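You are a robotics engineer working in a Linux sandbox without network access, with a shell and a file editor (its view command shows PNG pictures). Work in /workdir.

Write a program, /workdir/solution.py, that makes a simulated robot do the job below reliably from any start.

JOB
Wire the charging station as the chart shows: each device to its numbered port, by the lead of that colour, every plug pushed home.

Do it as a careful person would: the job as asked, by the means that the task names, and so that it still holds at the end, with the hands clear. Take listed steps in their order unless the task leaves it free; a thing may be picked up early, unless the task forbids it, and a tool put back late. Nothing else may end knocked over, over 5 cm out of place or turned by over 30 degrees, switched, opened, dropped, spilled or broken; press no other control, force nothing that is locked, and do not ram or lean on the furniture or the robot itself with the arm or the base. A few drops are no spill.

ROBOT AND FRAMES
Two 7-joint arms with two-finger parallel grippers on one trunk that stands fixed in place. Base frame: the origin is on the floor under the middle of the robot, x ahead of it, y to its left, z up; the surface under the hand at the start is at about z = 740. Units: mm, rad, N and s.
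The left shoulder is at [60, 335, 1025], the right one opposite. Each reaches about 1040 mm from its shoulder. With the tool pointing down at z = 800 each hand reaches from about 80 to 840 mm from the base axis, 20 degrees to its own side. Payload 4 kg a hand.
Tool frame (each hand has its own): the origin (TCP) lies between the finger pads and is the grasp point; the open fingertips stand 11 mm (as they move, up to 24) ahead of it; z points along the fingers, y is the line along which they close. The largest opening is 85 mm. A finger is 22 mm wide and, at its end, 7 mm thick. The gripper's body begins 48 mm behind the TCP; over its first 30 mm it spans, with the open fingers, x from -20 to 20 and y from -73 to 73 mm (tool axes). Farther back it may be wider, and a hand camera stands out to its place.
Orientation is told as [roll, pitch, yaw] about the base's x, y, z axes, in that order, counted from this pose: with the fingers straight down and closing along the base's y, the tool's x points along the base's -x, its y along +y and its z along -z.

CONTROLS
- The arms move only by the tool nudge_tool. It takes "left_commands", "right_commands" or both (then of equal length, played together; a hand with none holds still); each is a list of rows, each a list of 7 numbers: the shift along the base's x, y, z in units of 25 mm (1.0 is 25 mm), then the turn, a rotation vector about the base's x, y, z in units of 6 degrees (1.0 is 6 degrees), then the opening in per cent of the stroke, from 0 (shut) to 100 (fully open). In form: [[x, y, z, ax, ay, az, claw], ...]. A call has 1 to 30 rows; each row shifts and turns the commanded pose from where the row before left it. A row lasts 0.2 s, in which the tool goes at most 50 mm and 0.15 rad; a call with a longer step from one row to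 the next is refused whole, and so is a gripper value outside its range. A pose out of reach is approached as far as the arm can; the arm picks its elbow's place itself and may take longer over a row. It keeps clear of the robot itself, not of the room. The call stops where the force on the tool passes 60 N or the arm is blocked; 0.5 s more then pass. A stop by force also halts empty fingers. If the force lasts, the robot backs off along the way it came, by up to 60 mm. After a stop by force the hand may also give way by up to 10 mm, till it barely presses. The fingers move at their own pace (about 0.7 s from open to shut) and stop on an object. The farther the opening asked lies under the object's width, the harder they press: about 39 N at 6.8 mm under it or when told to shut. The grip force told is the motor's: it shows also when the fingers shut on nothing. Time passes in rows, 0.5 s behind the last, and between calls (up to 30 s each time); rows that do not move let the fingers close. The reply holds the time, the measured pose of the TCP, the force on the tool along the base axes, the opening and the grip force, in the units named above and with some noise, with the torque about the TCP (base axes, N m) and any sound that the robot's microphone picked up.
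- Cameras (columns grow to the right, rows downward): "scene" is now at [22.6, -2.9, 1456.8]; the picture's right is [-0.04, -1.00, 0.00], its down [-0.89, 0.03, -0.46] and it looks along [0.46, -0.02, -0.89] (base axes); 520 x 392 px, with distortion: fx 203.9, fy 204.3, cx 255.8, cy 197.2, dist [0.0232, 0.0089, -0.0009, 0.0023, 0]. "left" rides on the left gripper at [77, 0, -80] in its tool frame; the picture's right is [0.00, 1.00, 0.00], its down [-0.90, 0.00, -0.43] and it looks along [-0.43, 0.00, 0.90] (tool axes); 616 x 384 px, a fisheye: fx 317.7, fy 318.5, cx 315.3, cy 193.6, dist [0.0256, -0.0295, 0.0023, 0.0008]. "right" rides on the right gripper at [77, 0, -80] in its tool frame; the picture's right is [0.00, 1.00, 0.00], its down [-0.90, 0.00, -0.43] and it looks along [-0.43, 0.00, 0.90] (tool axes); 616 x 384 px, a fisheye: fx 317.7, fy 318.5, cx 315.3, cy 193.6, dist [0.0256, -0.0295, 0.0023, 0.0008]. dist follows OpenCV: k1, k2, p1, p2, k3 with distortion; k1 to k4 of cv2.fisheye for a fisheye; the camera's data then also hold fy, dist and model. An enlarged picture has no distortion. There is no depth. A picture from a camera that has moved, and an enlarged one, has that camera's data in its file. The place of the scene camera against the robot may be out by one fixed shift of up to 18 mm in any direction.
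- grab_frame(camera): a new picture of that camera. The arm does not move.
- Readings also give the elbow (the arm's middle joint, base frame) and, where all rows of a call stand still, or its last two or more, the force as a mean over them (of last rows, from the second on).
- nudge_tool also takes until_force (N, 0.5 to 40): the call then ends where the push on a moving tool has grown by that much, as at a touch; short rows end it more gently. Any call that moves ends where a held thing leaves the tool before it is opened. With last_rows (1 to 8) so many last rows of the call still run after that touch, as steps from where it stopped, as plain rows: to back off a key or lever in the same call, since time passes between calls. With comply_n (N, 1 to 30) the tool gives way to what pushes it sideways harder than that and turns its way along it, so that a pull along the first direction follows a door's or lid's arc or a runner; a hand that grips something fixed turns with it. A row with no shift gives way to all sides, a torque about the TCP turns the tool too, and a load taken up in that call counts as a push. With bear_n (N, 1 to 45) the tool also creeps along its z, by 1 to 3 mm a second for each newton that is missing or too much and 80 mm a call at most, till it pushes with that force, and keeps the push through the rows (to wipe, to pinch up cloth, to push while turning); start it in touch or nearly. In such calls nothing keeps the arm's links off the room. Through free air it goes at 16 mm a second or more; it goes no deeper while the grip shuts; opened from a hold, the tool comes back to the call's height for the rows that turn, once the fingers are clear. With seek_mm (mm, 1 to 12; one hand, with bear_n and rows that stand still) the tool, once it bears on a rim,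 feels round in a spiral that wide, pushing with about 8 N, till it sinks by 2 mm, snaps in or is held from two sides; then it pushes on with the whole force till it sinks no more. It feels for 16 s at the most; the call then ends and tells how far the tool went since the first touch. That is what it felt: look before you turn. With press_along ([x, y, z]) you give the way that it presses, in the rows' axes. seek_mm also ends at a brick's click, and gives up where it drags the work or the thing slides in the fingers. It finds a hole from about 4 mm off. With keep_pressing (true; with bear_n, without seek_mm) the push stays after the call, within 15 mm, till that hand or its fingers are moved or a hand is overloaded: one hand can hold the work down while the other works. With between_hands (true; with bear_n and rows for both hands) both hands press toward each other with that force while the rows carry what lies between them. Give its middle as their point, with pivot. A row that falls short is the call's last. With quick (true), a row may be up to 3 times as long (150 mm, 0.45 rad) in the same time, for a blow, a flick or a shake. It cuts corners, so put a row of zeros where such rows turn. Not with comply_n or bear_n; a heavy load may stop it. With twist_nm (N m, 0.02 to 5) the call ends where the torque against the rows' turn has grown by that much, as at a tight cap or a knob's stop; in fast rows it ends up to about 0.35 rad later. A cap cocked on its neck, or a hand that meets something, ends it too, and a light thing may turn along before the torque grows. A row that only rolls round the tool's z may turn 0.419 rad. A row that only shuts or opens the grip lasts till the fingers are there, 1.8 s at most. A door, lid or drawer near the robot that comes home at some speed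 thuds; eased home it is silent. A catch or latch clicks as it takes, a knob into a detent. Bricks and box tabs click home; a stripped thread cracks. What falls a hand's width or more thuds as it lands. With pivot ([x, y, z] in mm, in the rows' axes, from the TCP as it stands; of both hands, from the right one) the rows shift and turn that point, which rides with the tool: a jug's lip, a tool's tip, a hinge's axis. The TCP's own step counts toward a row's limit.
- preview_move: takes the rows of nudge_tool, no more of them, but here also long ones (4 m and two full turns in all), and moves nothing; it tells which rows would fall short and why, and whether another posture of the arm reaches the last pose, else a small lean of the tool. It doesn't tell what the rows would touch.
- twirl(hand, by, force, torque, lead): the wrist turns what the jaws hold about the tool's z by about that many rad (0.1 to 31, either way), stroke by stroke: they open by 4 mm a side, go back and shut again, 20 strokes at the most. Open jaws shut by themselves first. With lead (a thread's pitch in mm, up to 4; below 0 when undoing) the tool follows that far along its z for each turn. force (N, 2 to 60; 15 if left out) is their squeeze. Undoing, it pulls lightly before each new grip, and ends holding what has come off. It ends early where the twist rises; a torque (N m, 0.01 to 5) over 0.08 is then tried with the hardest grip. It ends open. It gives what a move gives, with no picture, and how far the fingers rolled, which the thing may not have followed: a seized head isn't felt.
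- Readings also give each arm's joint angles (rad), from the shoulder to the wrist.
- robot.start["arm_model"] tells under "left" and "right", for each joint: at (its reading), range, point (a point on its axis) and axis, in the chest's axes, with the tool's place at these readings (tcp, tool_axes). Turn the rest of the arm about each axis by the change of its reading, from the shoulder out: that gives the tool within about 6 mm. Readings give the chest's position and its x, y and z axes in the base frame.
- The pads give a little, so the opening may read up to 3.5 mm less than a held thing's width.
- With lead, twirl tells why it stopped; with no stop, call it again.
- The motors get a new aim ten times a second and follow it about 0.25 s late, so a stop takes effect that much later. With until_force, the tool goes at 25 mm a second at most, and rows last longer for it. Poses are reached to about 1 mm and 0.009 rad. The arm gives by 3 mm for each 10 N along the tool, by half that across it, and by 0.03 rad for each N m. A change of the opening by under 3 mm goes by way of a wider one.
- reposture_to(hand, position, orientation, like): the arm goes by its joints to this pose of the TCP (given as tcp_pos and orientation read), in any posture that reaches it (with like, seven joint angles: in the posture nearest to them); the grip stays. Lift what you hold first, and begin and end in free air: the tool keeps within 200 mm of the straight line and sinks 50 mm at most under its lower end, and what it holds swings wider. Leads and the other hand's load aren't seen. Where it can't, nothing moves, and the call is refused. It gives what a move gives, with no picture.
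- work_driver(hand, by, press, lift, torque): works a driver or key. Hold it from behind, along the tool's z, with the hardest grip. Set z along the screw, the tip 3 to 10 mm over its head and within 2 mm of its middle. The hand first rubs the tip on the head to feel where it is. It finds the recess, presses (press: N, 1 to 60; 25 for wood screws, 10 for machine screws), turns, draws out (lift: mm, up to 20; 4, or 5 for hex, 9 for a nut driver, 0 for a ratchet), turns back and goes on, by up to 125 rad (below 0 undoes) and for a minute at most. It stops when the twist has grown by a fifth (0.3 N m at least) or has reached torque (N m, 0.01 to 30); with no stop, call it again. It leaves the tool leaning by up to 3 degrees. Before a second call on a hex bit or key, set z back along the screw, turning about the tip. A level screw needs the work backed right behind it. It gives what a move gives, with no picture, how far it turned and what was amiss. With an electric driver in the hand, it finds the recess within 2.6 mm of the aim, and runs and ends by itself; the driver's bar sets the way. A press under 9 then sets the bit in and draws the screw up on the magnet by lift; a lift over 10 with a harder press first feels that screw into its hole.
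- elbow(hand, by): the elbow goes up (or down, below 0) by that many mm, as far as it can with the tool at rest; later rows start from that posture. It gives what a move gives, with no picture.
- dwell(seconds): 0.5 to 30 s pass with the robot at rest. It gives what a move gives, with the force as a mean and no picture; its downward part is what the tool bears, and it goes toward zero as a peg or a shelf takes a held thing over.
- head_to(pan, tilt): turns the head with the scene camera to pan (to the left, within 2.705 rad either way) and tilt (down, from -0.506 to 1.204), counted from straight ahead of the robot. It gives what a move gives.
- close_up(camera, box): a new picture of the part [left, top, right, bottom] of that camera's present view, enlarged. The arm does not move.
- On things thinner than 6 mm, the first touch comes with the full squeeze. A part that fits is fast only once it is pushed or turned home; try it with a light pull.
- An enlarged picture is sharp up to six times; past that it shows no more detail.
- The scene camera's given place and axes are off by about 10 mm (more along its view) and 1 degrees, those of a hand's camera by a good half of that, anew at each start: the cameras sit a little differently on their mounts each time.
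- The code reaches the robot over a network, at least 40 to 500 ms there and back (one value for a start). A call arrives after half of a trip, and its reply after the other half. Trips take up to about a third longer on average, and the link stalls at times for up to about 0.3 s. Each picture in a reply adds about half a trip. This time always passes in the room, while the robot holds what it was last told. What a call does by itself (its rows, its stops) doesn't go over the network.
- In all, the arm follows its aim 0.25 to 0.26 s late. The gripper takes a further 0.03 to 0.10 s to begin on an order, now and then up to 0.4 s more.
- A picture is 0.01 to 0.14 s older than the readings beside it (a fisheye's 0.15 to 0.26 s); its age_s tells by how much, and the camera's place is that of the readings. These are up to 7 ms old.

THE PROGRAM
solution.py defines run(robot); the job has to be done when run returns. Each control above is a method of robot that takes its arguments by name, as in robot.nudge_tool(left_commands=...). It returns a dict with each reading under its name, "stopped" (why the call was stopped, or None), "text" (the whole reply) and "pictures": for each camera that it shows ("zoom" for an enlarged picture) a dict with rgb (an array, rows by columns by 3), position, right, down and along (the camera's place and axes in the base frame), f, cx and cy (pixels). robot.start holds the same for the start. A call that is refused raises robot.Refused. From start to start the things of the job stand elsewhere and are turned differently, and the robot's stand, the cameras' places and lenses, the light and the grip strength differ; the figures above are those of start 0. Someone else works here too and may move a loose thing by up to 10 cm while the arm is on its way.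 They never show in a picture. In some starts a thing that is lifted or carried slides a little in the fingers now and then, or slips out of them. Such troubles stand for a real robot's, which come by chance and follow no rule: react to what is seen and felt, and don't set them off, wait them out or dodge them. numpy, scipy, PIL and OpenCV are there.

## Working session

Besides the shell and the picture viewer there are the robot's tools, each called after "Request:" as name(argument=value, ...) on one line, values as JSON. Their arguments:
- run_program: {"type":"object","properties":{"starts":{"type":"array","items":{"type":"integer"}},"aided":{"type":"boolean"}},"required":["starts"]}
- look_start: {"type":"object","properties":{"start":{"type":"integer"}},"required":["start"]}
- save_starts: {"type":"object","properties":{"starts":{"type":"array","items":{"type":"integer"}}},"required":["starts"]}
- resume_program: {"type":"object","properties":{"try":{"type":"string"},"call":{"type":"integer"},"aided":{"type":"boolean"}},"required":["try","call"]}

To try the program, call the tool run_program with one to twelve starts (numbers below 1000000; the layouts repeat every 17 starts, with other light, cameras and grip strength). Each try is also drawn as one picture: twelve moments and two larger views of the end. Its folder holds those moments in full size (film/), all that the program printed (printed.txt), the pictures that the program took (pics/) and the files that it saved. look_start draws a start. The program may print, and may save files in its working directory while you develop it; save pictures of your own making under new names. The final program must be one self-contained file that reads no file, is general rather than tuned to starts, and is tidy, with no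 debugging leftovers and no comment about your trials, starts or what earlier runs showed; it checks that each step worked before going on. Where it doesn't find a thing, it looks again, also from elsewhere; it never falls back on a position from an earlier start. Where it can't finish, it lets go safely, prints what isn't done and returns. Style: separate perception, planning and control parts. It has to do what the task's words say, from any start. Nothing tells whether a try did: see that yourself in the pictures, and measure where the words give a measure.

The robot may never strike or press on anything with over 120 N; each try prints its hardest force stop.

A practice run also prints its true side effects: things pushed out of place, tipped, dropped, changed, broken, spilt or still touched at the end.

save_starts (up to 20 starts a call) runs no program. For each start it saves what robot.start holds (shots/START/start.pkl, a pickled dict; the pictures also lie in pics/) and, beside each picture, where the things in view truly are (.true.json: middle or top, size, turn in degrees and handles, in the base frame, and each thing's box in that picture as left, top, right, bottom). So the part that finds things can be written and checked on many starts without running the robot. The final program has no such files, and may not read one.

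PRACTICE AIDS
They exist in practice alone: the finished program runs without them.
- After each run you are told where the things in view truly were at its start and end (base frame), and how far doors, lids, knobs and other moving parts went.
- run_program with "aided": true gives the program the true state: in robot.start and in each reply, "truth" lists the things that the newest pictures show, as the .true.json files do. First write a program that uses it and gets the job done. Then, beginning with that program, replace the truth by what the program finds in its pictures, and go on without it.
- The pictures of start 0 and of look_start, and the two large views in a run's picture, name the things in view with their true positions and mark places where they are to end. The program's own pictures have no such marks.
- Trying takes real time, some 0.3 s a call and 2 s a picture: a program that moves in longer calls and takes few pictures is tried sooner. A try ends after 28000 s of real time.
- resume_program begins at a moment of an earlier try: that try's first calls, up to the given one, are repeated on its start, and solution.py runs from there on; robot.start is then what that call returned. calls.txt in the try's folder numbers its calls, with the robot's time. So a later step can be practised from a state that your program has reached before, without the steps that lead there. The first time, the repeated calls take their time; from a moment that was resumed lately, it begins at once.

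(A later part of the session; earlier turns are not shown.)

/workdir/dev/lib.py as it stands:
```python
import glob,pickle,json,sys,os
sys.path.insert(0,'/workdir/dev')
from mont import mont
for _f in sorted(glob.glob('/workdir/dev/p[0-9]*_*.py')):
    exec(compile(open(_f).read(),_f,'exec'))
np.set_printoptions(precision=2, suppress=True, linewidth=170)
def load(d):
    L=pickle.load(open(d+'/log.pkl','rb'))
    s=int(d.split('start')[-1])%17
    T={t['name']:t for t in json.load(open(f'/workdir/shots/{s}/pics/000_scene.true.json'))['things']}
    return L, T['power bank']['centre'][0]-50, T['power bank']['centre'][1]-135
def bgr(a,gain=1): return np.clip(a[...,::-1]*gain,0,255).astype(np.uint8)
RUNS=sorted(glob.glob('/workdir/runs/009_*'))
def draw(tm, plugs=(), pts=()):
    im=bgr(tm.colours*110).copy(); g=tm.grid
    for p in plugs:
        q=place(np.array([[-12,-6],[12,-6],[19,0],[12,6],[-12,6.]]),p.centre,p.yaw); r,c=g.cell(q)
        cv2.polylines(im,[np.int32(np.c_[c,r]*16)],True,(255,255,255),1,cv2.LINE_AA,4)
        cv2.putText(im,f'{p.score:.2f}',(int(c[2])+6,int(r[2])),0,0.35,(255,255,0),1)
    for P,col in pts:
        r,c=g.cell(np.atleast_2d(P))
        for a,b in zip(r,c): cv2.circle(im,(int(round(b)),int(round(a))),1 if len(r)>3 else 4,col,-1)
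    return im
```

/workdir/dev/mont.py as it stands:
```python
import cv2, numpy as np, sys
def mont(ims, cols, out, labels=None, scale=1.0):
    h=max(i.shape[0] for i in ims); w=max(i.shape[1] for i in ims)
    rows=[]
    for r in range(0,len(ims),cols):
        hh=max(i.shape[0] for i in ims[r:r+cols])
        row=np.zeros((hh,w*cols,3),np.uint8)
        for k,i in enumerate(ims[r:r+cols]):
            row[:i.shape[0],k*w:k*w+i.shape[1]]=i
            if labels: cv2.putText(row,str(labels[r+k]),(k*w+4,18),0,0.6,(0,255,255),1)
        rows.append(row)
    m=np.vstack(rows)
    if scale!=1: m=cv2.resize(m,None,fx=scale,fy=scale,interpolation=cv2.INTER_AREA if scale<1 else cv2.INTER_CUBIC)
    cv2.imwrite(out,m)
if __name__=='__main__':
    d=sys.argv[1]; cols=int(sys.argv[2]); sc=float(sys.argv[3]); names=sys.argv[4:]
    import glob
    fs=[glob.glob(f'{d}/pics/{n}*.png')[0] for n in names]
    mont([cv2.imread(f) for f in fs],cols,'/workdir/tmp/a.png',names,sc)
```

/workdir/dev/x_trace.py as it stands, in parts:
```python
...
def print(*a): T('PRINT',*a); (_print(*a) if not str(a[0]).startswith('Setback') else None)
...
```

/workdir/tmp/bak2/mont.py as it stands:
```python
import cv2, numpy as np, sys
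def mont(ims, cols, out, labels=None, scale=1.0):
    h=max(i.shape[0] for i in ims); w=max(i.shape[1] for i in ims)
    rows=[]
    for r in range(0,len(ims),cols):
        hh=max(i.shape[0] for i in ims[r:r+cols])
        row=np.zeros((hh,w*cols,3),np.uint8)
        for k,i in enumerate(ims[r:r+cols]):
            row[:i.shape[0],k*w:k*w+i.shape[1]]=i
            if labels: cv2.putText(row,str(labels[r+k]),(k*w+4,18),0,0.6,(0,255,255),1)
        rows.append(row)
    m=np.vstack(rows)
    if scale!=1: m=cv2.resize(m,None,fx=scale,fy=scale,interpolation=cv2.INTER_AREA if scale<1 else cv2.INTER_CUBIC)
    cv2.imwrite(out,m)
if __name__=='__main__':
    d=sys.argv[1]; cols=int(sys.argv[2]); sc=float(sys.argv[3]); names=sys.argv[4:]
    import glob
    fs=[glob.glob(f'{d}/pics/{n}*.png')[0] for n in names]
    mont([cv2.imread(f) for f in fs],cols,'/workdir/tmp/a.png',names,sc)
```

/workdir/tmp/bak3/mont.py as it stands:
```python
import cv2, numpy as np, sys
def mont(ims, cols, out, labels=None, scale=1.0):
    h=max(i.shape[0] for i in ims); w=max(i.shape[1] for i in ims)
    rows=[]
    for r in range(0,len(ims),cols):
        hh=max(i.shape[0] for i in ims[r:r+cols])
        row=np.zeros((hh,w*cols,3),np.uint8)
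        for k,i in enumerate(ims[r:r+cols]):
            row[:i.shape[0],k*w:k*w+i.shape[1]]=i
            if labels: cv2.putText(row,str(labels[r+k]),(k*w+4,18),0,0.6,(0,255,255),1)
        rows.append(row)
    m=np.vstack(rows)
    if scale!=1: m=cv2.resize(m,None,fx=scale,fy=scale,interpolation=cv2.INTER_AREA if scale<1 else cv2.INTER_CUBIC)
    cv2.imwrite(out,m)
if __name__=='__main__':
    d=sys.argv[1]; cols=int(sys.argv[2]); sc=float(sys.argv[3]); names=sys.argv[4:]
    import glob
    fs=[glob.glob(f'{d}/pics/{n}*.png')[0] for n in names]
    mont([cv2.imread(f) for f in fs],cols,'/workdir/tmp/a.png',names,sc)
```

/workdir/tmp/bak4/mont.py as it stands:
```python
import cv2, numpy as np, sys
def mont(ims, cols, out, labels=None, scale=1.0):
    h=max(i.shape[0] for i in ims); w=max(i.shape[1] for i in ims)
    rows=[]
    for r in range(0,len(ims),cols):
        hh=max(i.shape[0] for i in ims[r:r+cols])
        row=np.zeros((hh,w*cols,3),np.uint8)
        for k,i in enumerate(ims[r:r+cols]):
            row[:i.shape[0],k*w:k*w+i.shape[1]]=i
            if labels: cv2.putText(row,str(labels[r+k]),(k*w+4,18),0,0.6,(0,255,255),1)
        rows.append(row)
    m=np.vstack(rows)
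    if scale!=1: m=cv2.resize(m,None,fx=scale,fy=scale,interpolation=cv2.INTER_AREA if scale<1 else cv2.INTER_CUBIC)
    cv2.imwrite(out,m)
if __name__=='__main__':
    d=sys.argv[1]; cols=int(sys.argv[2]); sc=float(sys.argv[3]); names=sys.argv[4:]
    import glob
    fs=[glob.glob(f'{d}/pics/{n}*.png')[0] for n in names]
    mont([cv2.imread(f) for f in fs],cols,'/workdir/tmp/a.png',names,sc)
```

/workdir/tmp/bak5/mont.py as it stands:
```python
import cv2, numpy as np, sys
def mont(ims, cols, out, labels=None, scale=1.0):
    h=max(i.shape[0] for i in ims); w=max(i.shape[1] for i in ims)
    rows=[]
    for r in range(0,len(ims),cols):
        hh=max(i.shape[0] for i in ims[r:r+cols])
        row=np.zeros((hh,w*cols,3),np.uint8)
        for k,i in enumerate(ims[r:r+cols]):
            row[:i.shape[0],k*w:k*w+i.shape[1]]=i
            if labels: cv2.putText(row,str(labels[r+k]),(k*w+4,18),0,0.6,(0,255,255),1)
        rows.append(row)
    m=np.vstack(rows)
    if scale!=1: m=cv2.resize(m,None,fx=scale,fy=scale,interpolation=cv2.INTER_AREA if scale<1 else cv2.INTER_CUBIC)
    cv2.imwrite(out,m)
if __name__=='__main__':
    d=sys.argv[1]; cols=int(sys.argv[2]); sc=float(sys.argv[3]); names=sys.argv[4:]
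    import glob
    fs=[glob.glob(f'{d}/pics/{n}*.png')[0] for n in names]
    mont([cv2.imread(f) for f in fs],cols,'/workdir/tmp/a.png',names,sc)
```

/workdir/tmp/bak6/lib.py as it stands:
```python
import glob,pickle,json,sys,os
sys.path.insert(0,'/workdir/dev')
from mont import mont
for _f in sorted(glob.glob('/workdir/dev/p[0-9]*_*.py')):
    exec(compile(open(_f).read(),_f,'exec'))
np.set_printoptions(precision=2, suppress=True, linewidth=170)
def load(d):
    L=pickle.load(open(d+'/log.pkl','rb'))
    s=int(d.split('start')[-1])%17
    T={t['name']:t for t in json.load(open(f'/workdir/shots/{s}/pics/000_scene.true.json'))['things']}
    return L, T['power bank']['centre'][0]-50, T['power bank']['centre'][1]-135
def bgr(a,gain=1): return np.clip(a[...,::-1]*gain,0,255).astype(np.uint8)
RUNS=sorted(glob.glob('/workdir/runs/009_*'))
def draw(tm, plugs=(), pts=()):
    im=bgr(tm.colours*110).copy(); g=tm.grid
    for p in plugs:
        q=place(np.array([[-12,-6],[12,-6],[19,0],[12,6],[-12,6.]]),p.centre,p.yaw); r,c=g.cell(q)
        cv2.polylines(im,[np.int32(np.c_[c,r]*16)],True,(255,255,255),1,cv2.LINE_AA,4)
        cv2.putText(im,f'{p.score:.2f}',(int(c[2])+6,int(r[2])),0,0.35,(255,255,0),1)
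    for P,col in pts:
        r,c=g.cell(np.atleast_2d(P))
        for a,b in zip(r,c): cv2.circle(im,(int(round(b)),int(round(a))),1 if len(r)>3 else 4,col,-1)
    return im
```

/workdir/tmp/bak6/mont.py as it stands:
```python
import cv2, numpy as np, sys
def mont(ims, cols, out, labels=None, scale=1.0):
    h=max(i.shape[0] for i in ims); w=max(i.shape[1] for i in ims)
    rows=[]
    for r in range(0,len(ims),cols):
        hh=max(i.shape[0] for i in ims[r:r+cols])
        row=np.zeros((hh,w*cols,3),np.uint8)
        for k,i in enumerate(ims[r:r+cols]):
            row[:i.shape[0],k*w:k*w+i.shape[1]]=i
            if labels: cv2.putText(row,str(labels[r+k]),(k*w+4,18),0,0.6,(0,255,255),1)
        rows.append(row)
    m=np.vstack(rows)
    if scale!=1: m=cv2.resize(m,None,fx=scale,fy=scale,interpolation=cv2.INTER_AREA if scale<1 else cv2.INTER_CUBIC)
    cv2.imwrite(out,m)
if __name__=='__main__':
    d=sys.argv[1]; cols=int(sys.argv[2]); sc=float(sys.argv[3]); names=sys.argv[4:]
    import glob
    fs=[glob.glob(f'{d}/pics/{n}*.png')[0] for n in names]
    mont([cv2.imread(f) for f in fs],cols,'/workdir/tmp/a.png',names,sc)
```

View /workdir/tmp/b.png

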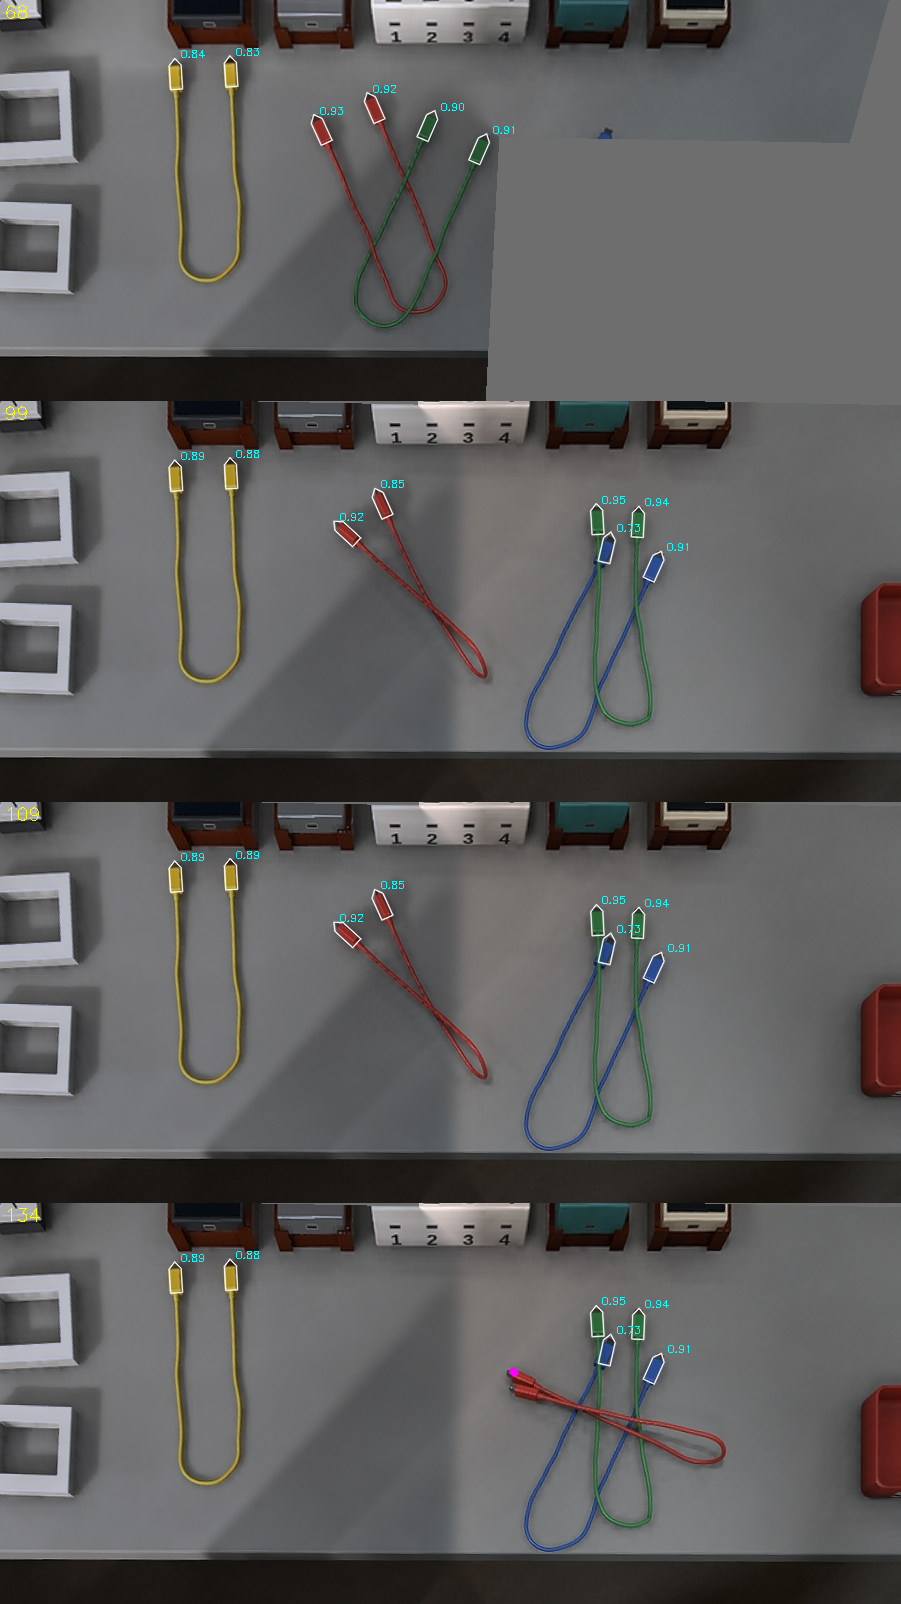

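View /workdir/tmp/a.png

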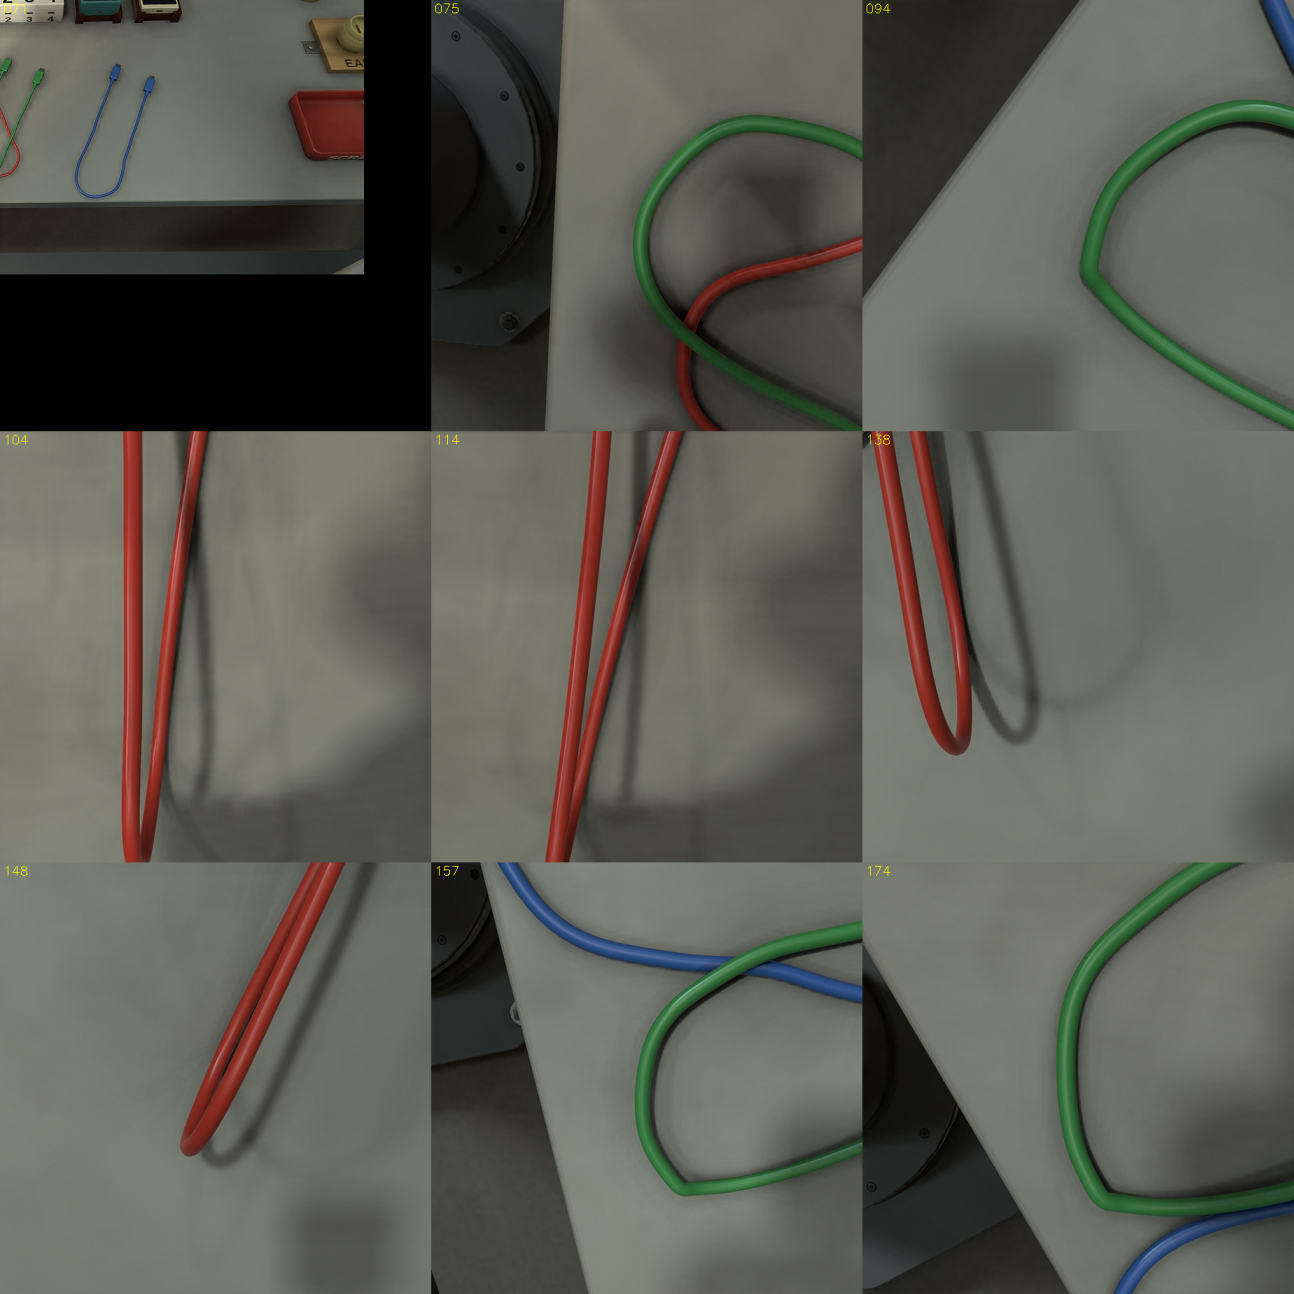

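```bash
cd /workdir && sed -n 58,135p runs/041_start536/calls.txt | tr '\n' ';'; echo; ls runs/041_start536/film; cat dev/x_trace.py; cat dev/x_edge.py; python3 - <<'P'
import json,glob
for n in (104,114):
    f=glob.glob(f'/workdir/runs/041_start536/pics/{n}_*.json')[0]; print(n,json.load(open(f)))
P
```

```text
58 59.1 s nudge_tool;59 59.2 s close_up;60 59.5 s close_up;61 59.6 s close_up;62 62.2 s preview_move;63 66.4 s nudge_tool;64 66.5 s close_up;65 68.1 s nudge_tool;66 69.9 s nudge_tool;67 71.8 s nudge_tool;68 72.6 s nudge_tool;69 74.0 s nudge_tool;70 86.2 s nudge_tool;71 90.5 s nudge_tool;72 96.8 s nudge_tool;73 98.8 s nudge_tool;74 100.2 s nudge_tool;75 101.8 s nudge_tool;76 103.4 s nudge_tool;77 104.5 s nudge_tool;78 105.9 s nudge_tool;79 106.0 s close_up;80 107.3 s nudge_tool;81 108.1 s nudge_tool;82 110.5 s nudge_tool;83 110.6 s close_up;84 110.7 s close_up;85 113.0 s preview_move;86 117.0 s nudge_tool;87 117.1 s close_up;88 118.9 s nudge_tool;89 119.7 s nudge_tool;90 124.1 s nudge_tool;91 124.2 s close_up;92 124.3 s close_up;93 127.1 s preview_move;94 131.8 s nudge_tool;95 131.9 s close_up;96 133.5 s nudge_tool;97 135.3 s nudge_tool;98 137.8 s nudge_tool;99 138.6 s nudge_tool;100 140.0 s nudge_tool;101 140.1 s preview_move;102 142.2 s nudge_tool;103 143.4 s nudge_tool;104 146.1 s nudge_tool;105 146.8 s nudge_tool;106 148.6 s nudge_tool;107 150.4 s nudge_tool;108 151.9 s nudge_tool;109 153.6 s nudge_tool;110 155.7 s nudge_tool;111 160.1 s nudge_tool;112 160.2 s close_up;113 160.3 s close_up;114 163.3 s preview_move;115 167.4 s nudge_tool;116 167.5 s close_up;117 169.3 s nudge_tool;118 170.1 s nudge_tool;119 173.1 s nudge_tool;120 173.2 s close_up;121 173.3 s close_up;122 176.4 s preview_move;123 178.9 s nudge_tool;124 179.0 s close_up;125 180.8 s nudge_tool;126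 181.6 s nudge_tool;127 183.7 s nudge_tool;128 183.8 s close_up;129 183.9 s close_up;130 186.2 s preview_move;131 189.4 s nudge_tool;132 189.5 s close_up;133 191.1 s nudge_tool;134 192.8 s nudge_tool;135 195.3 s nudge_tool;
00_0s.png
01_29s.png
02_66s.png
03_117s.png
04_169s.png
05_248s.png
06_359s.png
07_506s.png
08_704s.png
09_827s.png
10_970s.png
11_1115s.png
import pickle, traceback, time
np.set_printoptions(precision=2, suppress=True, linewidth=200)
TXT=[]; LOG=[]; RIG=[]
def _t(): return RIG[0].readings['time_s'] if RIG else 0
def T(*a): TXT.append(f"{_t():6.1f} "+' '.join(str(x) for x in a))
_print=print
def print(*a): T('PRINT',*a); (_print(*a) if not str(a[0]).startswith('Setback') else None)
_call=Rig.call; NC=[0]
def call(self,control,**kw):
    if not RIG: RIG.append(self)
    r=_call(self,control,**kw); NC[0]+=1
    if control=='nudge_tool':
        h='left' if 'left_commands' in kw else 'right'
        snd=[l for l in r['text'].splitlines() if l.startswith('heard')]
        T(f'   #{NC[0]}',h[0],r[h+'_tcp_pos'],r[h+'_orientation'],'F',r[h+'_ft_force'],'w',r[h+'_grip_width'],kw.get('until_force',''),(r['stopped'] or '').replace('the force on the tool changed by as much as was asked','FORCE')[:90].split(';')[0],*snd)
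    elif control=='preview_move' and 'every row' not in r['text']: T('   preview',r['text'][:110])
    elif control=='reposture_to': T('   reposture',kw['hand'],r['stopped'])
    elif control=='close_up': LOG.append(dict(kind='pic',t=_t(),n=NC[0],cam=kw['camera'],pic=r['pictures']['zoom'],read={k:v for k,v in self.readings.items() if k not in('pictures','arm_model')}))
    return r
Rig.call=call
def spy(owner,name,fmt):
    f=getattr(owner,name) if owner else globals()[name]
    def g(*a,**k):
        r=f(*a,**k); T(name,fmt(r,*a)); return r
    setattr(owner,name,g) if owner else globals().__setitem__(name,g)
def _sv(r,rig,st):
    LOG.append(dict(kind='survey',t=_t(),n=NC[0],station=dict(middles=st.middles,yaw=st.yaw,ports=[dict(vars(p)) for p in st.ports]),mount=rig.scene_mount,mounts={h:a.mount for h,a in rig.arms.items()}))
    return f'#{NC[0]} '+''.join(p.colour[0].upper() if p.home else (p.colour[0] if p.occupied else '.') for p in sorted(st.ports,key=lambda p:-p.offset[1]))+' '+' '.join(f"{c[0]}{np.int32(st.local(e.point))}{int(np.degrees(e.plug.yaw)) if e.plug else '?'}" for c in COLOURS for e in r.ends[c])
spy(None,'take_survey',_sv)
def _ch(r,job,sv):
    if r is None: return None
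    h,m,spot,turn=r; LOG.append(dict(kind='choice',point=m.grip.point,goal=spot.point if spot else job.station.point(m.port)))
    return f"{h.arm.name} {m.grip.end.colour} {np.int32(job.station.local(m.grip.point))} reach {m.grip.reach} open {m.grip.opening} -> {m.port.name if m.port else (np.int32(job.station.local(spot.point)).tolist(),round(float(spot.yaw),2))}{' LIFT' if m.bend else ''}{' CROWDED' if m.grip.crowded else ''}{' TIP' if m.upright else ''} turn {turn:.1f}"
spy(Job,'choose',_ch)
spy(None,'fit_charger',lambda r,*a:f'{len(a[0])} {r}')
spy(None,'find_station',lambda r,*a:f'{r.middles} {r.yaw:.4f} '+' '.join(f'{p.colour[0]}{p.offset}' for p in r.ports))
spy(None,'measure_hold',lambda r,*a:r and np.array([r.ahead,r.left,r.below,r.pitch]))
spy(Handler,'line_up',lambda r,h,p:r is not None and f'{r} vs plan {(r-h.port_pose(p,0))[:3]} slots {SL[-1]}')
spy(Handler,'check_grip',lambda r,h,g,*a:f'{r.point-g.point} {wrap(r.yaw-g.yaw):.2f} open {r.opening}')
spy(Handler,'depth',lambda r,*a:round(r,2))
spy(Handler,'inspect',lambda r,h,p:f'{p.name} {r and (r.centre-h.station.point(p,h.arm.name))[:2]} {r and round(r.score,2)}')
SL=[]; _fs=find_slots
def find_slots(*a):
    r=_fs(*a); SL.append([round(c,2) for _,c in r]); return r
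import os
MOST_STEPS=40
_fst=find_station
def find_station(rig):
    if rig.robot.start['time_s']>0:
        d,n=open('/workdir/tmp/resume.txt').read().split()
        e=[e for e in pickle.load(open(f'/workdir/runs/{d}/log.pkl','rb')) if e['kind']=='survey' and e['n']<=int(n)][-1]; s=e['station']
        rig.scene_mount=e['mount']
        for h,m in e['mounts'].items(): rig.arms[h].mount=m
        rig.turn_head(*HEAD_POSES[0])
        return Station(s['middles'],s['yaw'],[Port(**p) for p in s['ports']])
    return _fst(rig)
_run=run
def run(robot):
    if robot.start['time_s']>0:
        pics={h:robot.grab_frame(camera=h)['pictures'][h] for h in HANDS}
        robot.start.update(robot.dwell(seconds=0.5)); robot.start['pictures']=pics
    try: _run(robot)
    except Exception: T(traceback.format_exc()); raise
    finally:
        open('log.txt','w').write('\n'.join(TXT)+'\n'); pickle.dump(LOG,open('log.pkl','wb'))
# Practice only: stands leads on edge on purpose.
import random
RND=random.Random(); LEFT=[3]; DONE=set(); SPECIAL=[]
_moves=Planner.moves
def moves(self,survey):
    self.survey=survey; SPECIAL.clear()
    for c in COLOURS:
        ends=survey.ends[c]
        if LEFT[0] and c not in DONE and len(ends)==2 and self.lies_well(c) and middle_of(ends):
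            DONE.add(c); LEFT[0]-=1; T('choose INJECT edge',c)
            end,m=middle_of(ends); own,others=self.surroundings(c); bend=bend_at(end.line,m)
            spots=[s for _,s in self.landing_spots(c,HANDS)]
            gs=[g for g in (pinch(self.station,end,i,own,others) for k in (11,12,13,14) for i in (m-k,m+k)) if g]
            for g in sorted(gs,key=lambda g:abs(np.sin(g.yaw-bend.yaw))):
                SPECIAL[:]=[Move(g,spots=spots,bend=bend)]; yield SPECIAL[0]
            SPECIAL.clear()
    yield from _moves(self,survey)
Planner.moves=moves
_lift=Handler.lift_over; _put=Handler.put_down
def lift_over(self,*a):
    global LEAST_SLANT,WAY_DOWN
    if not SPECIAL: return _lift(self,*a)
    keep=WAY_DOWN; LEAST_SLANT=0.0; WAY_DOWN=(*keep[:-2],(3,42),(0,28))
    Handler.put_down=lambda h:h.arm.set_opening(12)
    try: return _lift(self,*a)
    finally: WAY_DOWN=keep; LEAST_SLANT=0.7; Handler.put_down=_put
Handler.lift_over=lift_over
MOST_STEPS=50
104 {'position': [362.3, -11.5, 938.7], 'right': [0.6708, -0.7416, 0.0042], 'down': [-0.6728, -0.6061, 0.4244], 'along': [-0.3122, -0.2875, -0.9054], 'f': 1089.9, 'cx': 327.1, 'cy': 640.7, 'age_s': 0.234}
114 {'position': [367.0, 4.1, 938.7], 'right': [0.7513, -0.66, 0.003], 'down': [-0.5965, -0.677, 0.4312], 'along': [-0.2826, -0.3256, -0.9023], 'f': 1089.1, 'cx': 302.9, 'cy': 636.2, 'age_s': 0.224}
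```

```bash
cd /workdir && python3 dev/clean_sv.py runs/041_start536 179 233 258 312 2>&1 | grep -v "yellow (" | tail -50; cp tmp/a.png tmp/b.png;  python3 dev/clean_sv.py runs/041_start536 329 345 371 441 2>&1 | grep -v "yellow (" | tail -50
```

```text
179 red (array([-154, -100], dtype=int32), np.float64(1.34), np.float64(0.66)) 103 [[-157, -114], [-133, -56]]
179 red (array([-145,  -72], dtype=int32), np.float64(-2.27), np.float64(0.62)) 2 [[-136, -61], [-133, -58]]
179 green (array([-101,  -85], dtype=int32), np.float64(0.04), np.float64(0.95)) 109 [[-116, -85], [-69, -40]]
179 green (array([-81, -36], dtype=int32), np.float64(-0.09), np.float64(0.94)) 109 [[-96, -35], [-88, -81]]
179 blue (array([-111, -154], dtype=int32), np.float64(-0.47), np.float64(0.92)) 111 [[-125, -147], [-117, -209]]
179 blue (array([-127, -203], dtype=int32), np.float64(-0.41), np.float64(0.9)) 111 [[-141, -197], [-101, -159]]
   move green [-85 -36] -0.09 3.5 3 False False []
   move green [-105  -85] 0.04 3.5 router False False []
   move green [-105  -85] 0.04 3.5 None False False [([-117, -261], -0.4), ([-93, -301], -0.4)]
   move green [-85 -36] -0.09 3.5 None False False [([-117, -16], 0.12), ([-69, -16], 0.09)]
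233 red (array([-131,  -78], dtype=int32), np.float64(0.51), np.float64(0.8)) 112 [[-144, -86], [-124, -69]]
233 red (array([-145, -125], dtype=int32), np.float64(-1.65), np.float64(0.62)) 15 [[-144, -110], [-120, -65]]
233 blue (array([-112, -154], dtype=int32), np.float64(-0.47), np.float64(0.92)) 111 [[-125, -148], [-115, -205]]
233 blue (array([-125, -203], dtype=int32), np.float64(-0.46), np.float64(0.8)) 111 [[-139, -196], [-103, -159]]
   move red [-178 -272] -0.32 227.0 None True False [([-296, 124], -0.0), ([-296, 68], 0.3)]
   move red [-162 -272] 0.28 211.0 None True False [([-296, 124], -0.0), ([-296, 68], 0.3)]
   move red [-191 -262] -0.9 243.0 None True False [([-296, 124], -0.0), ([-296, 68], 0.3)]
   move red [-149 -263] 0.95 195.0 None True False [([-296, 124], -0.0), ([-296, 68], 0.3)]
258 red (array([-131,  -78], dtype=int32), np.float64(0.43), np.float64(0.84)) 2 [[-144, -84], [-148, -86]]
258 red (array([-142, -104], dtype=int32), np.float64(1.45), np.float64(0.68)) 105 [[-144, -119], [-119, -64]]
258 blue (array([-112, -154], dtype=int32), np.float64(-0.47), np.float64(0.91)) 34 [[-125, -148], [-243, -88]]
258 blue (array([-126, -203], dtype=int32), np.float64(-0.46), np.float64(0.79)) 112 [[-139, -196], [-99, -160]]
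   move yellow [-105    0] -0.0 3.5 4 False False []
   move yellow [-105  -87] 0.08 3.5 speaker False False []
   move yellow [-105    0] -0.0 3.5 None False False [([-133, -16], 0.12), ([-181, -31], 0.04)]
   move yellow [-105  -87] 0.08 3.5 None False False [([-197, -63], -0.14), ([-69, -126], -0.32)]
312 red (array([-131,  -78], dtype=int32), np.float64(0.5), np.float64(0.8)) 112 [[-144, -86], [-124, -68]]
312 red (array([-146,  -75], dtype=int32), np.float64(1.62), np.float64(0.63)) 112 [[-145, -90], [-120, -65]]
312 blue (array([-112, -154], dtype=int32), np.float64(-0.47), np.float64(0.91)) 14 [[-125, -148], [-171, -123]]
312 blue (array([-126, -203], dtype=int32), np.float64(-0.46), np.float64(0.8)) 111 [[-139, -196], [-103, -160]]
   move red [-178 -272] -0.33 227.0 None True False [([-296, 124], -0.0), ([-296, 164], -0.15)]
   move red [-162 -272] 0.28 211.0 None True False [([-296, 124], -0.0), ([-296, 164], -0.15)]
   move red [-191 -262] -0.87 243.0 None True False [([-296, 124], -0.0), ([-296, 164], -0.15)]
   move red [-149 -263] 0.94 195.0 None True False [([-296, 124], -0.0), ([-296, 164], -0.15)]
329 red (array([-123,  -73], dtype=int32), np.float64(1.08), np.float64(0.85)) 112 [[-131, -86], [-123, -70]]
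329 red (array([-144,  -74], dtype=int32), np.float64(1.6), np.float64(0.68)) 112 [[-144, -89], [-118, -68]]
329 blue (array([-111, -155], dtype=int32), np.float64(-0.48), np.float64(0.92)) 111 [[-125, -148], [-115, -206]]
329 blue (array([-126, -203], dtype=int32), np.float64(-0.46), np.float64(0.79)) 111 [[-139, -196], [-101, -159]]
   move red [-178 -271] -0.31 227.0 None True False [([-296, 124], -0.0), ([-296, 164], -0.15)]
   move red [-163 -271] 0.29 211.0 None True False [([-296, 124], -0.0), ([-296, 164], -0.15)]
   move red [-191 -262] -0.89 243.0 None True False [([-296, 124], -0.0), ([-296, 164], -0.15)]
   move red [-149 -262] 0.96 195.0 None True False [([-296, 124], -0.0), ([-296, 164], -0.15)]
345 red (array([-121,  -75], dtype=int32), np.float64(1.1), np.float64(0.92)) 112 [[-128, -88], [-117, -65]]
345 red (array([-146,  -74], dtype=int32), np.float64(1.68), np.float64(0.75)) 111 [[-145, -89], [-116, -65]]
345 blue (array([-111, -155], dtype=int32), np.float64(-0.47), np.float64(0.91)) 111 [[-124, -148], [-115, -205]]
345 blue (array([-126, -203], dtype=int32), np.float64(-0.43), np.float64(0.79)) 111 [[-140, -197], [-101, -160]]
   move red [-180 -271] -0.33 227.0 None True False [([-296, 124], -0.0), ([-296, 164], -0.15)]
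   move red [-164 -271] 0.27 211.0 None True False [([-296, 124], -0.0), ([-296, 164], -0.15)]
   move red [-193 -262] -0.89 243.0 None True False [([-296, 124], -0.0), ([-296, 164], -0.15)]
   move red [-151 -263] 0.92 195.0 None True False [([-296, 124], -0.0), ([-296, 164], -0.15)]
371 red (array([-151,  -66], dtype=int32), np.float64(1.41), np.float64(0.81)) 111 [[-153, -81], [-125, -72]]
371 red (array([-133,  -80], dtype=int32), np.float64(0.7), np.float64(0.81)) 110 [[-144, -90], [-125, -72]]
371 blue (array([-102,  132], dtype=int32), np.float64(-0.12), np.float64(0.93)) 110 [[-117, 134], [-85, 38]]
371 blue (array([-96,  40], dtype=int32), np.float64(-0.04), np.float64(0.89)) 111 [[-111, 40], [-88, 128]]
   move red [-215 -260] -0.37 223.0 None True False [([-296, 164], -0.15), ([-287, 220], -0.45)]
   move red [-199 -261] 0.24 207.0 None True False [([-296, 164], -0.15), ([-287, 220], -0.45)]
   move red [-228 -250] -0.89 239.0 None True False [([-296, 164], -0.15), ([-287, 220], -0.45)]
   move red [-186 -253] 0.83 191.0 None True False [([-296, 164], -0.15), ([-287, 220], -0.45)]
441 red (array([-145,   41], dtype=int32), np.float64(1.18), np.float64(0.87)) 90 [[-151, 27], [-126, -191]]
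441 red (array([ -65, -235], dtype=int32), np.float64(-0.67), np.float64(0.85)) 4 [[-76, -225], [-85, -217]]
441 yellow None 116 [[-8, -131], [-8, -52]]
441 yellow None 116 [[-8, -52], [-8, -131]]
   move red [-255 -109] 0.91 191.0 None True False [([-296, 164], -0.15), ([-296, 108], 0.15)]
   move red [-260 -124] 1.46 207.0 None True False [([-296, 164], -0.15), ([-296, 108], 0.15)]
   move red [-258 -139] 1.94 223.0 None True False [([-296, 164], -0.15), ([-296, 108], 0.15)]
   move red [-249 -152] 2.38 239.0 None True False [([-296, 164], -0.15), ([-296, 108], 0.15)]
```

View /workdir/tmp/b.png

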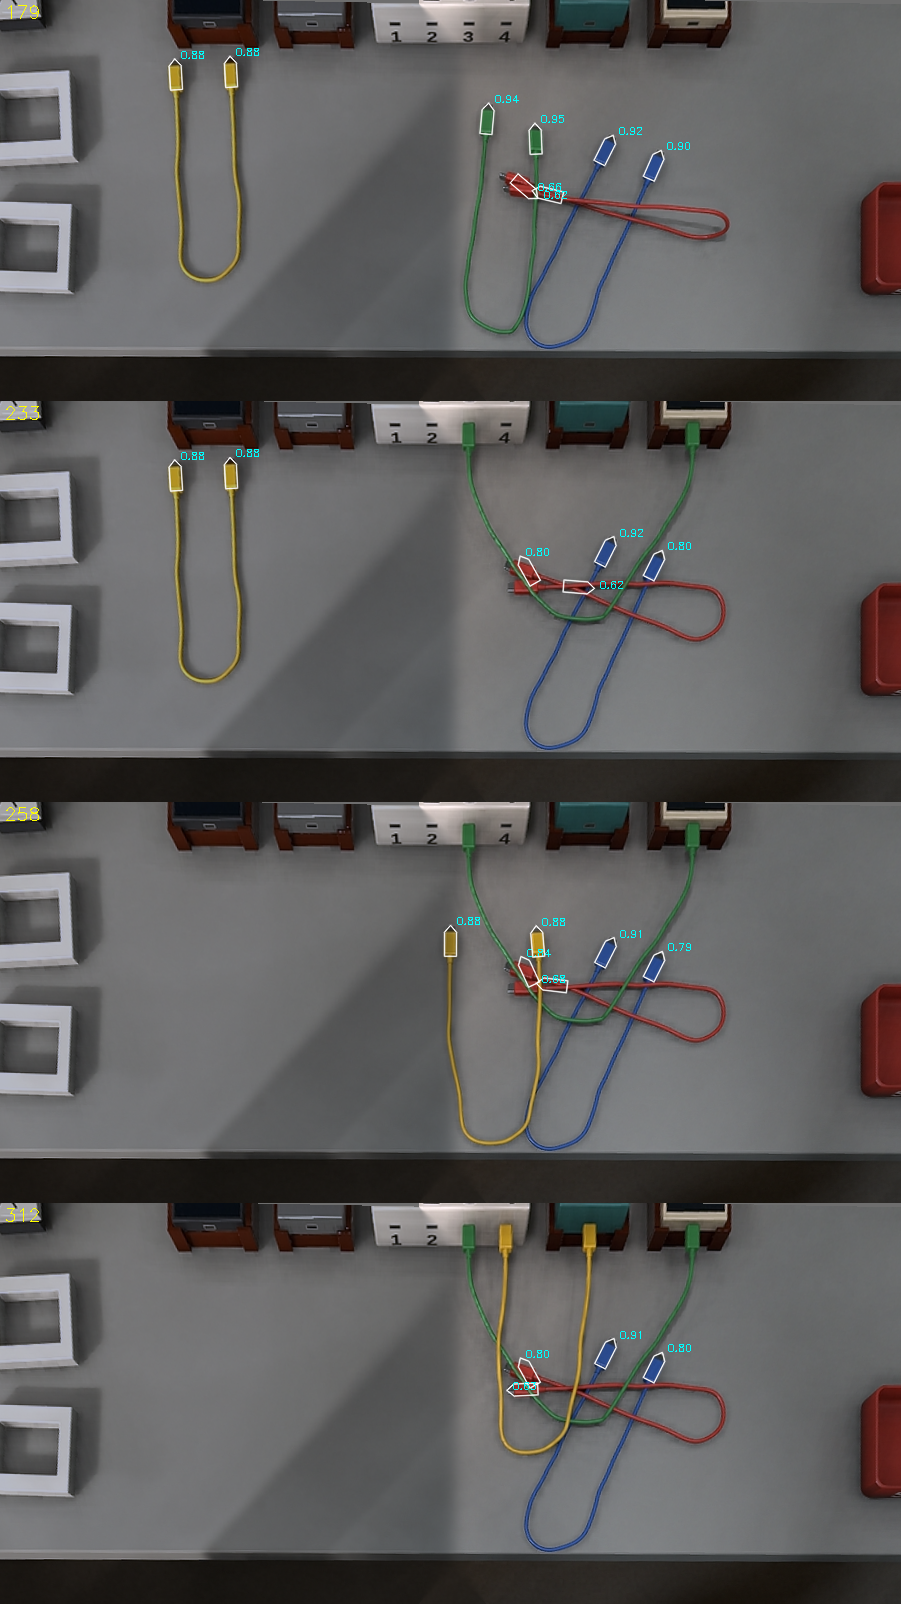

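View /workdir/tmp/a.png

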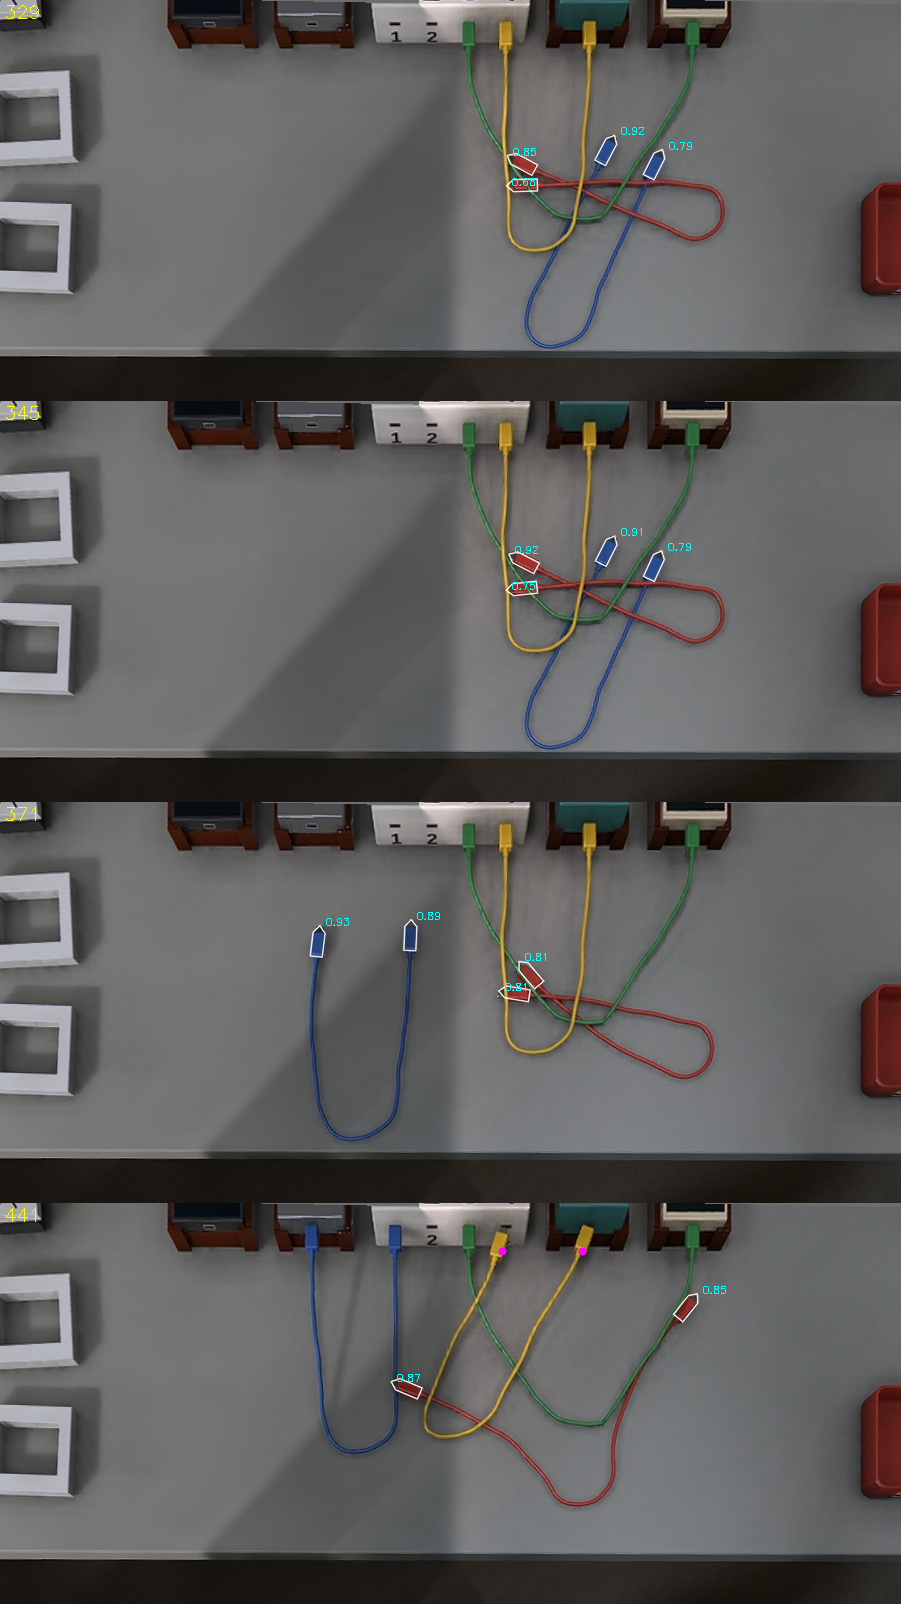

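```bash
cd /workdir && cat > solution.py <<'P'
def run(robot):
    print({k: v for k, v in robot.start.items() if k.startswith("right_") and "joint" not in k})
    robot.grab_frame(camera="right")
    robot.grab_frame(camera="scene")
    robot.close_up(camera="scene", box=[180, 130, 380, 280])
    raise SystemExit("look only")
P
```

```text
(no output)
```

Request:
resume_program(try="041_start536", call=110)

```text
start 536: the program crashed; ended at 156 s after 3 calls; force stops 0; side effects: ch red lead is still touched; picture: runs/042_start536/film.png
truly, at the start (base frame, mm): red lead middle [352.0, 45.0, 743.0]; red plug middle [448.0, 118.0, 744.0], turned -65.0 degrees; red plug middle [470.0, 65.0, 744.0], turned -66.0 degrees; blue lead middle [316.0, -141.0, 742.0]; blue plug middle [434.0, -162.0, 744.0], turned -114.0 degrees; blue plug middle [412.0, -213.0, 744.0], turned -114.0 degrees; yellow lead middle [386.0, 234.0, 742.0]; yellow plug middle [502.0, 267.0, 744.0], turned -87.0 degrees; yellow plug middle [504.0, 211.0, 744.0], turned -87.0 degrees; green lead middle [333.0, 33.0, 744.0]; green plug middle [451.0, 13.0, 745.0], turned -113.0 degrees; green plug middle [428.0, -39.0, 744.0], turned -113.0 degrees; travel speaker middle [583.0, -145.0, 775.0], turned -90.0 degrees; power bank middle [590.0, 125.0, 768.0], turned -90.0 degrees; pocket router middle [589.0, -245.0, 768.0], turned -90.0 degrees; loan phone middle [612.0, 225.0, 768.0], turned -90.0 degrees
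truly, at the end (base frame, mm): red lead middle [394.0, -32.0, 823.0]; red plug middle [430.0, 22.0, 759.0], turned -131.0 degrees; red plug middle [457.0, 49.0, 750.0], turned -123.0 degrees; blue lead middle [313.0, -140.0, 742.0]; blue plug middle [427.0, -164.0, 744.0], turned -116.0 degrees; blue plug middle [412.0, -213.0, 744.0], turned -114.0 degrees; yellow lead middle [386.0, 234.0, 742.0]; yellow plug middle [502.0, 267.0, 744.0], turned -87.0 degrees; yellow plug middle [504.0, 211.0, 744.0], turned -87.0 degrees; green lead middle [340.0, -181.0, 746.0]; green plug middle [457.0, -157.0, 746.0], turned -89.0 degrees; green plug middle [455.0, -198.0, 745.0], turned -93.0 degrees; switch module middle [296.0, 551.0, 752.0], turned -93.0 degrees; switch module middle [296.0, 604.0, 752.0], turned -86.0 degrees; wide rocker middle [382.0, 518.0, 744.0], turned -93.0 degrees; wide rocker middle [382.0, 582.0, 744.0], turned -94.0 degrees
{'right_tcp_pos': [365.6, -33.1, 859.3], 'right_orientation': [-0.005, -0.003, -2.297], 'right_ft_force': [-0.1, 0.4, 0.4], 'right_ft_torque': [0.0, 0.0, -0.01], 'right_grip_width': 46.0, 'right_grip_force': 0.1, 'right_elbow': [261.9, -241.4, 1381.8]}
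look only
```

```bash
cd /workdir && cp tmp/final_candidate2.py solution.py && ls -t runs | head -2 && d=$(ls -td runs/* | head -1) && ls $d/pics | tail -8
```

```text
042_start536
041_start536
133_right.json
133_right.png
134_scene.json
134_scene.png
135_zoom.json
135_zoom.png
```

```bash
cd /workdir && python3 dev/mont.py runs/042_start536 2 1.0 133 135 114 094
```

```text
Traceback (most recent call last):
  File "/workdir/dev/mont.py", line 18, in <module>
    fs=[glob.glob(f'{d}/pics/{n}*.png')[0] for n in names]
        ~~~~~~~~~~~~~~~~~~~~~~~~~~~~~~~^^^
IndexError: list index out of range
```

View /workdir/tmp/a.png

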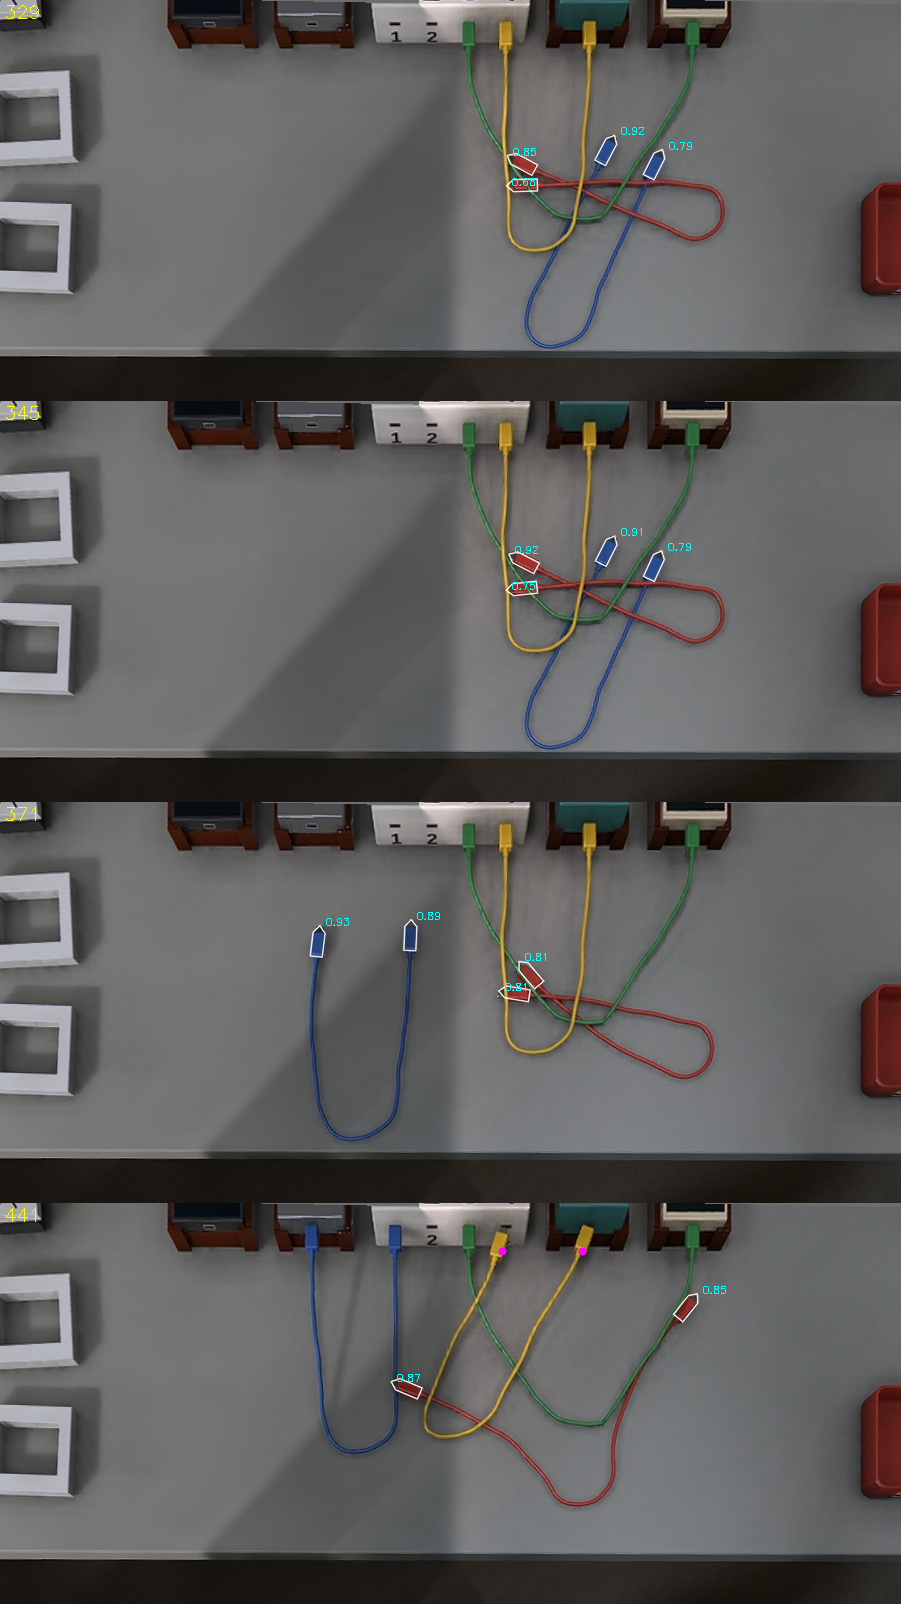

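```bash
cd /workdir && python3 dev/mont.py runs/042_start536 2 1.2 133 135
```

```text
(no output)
```

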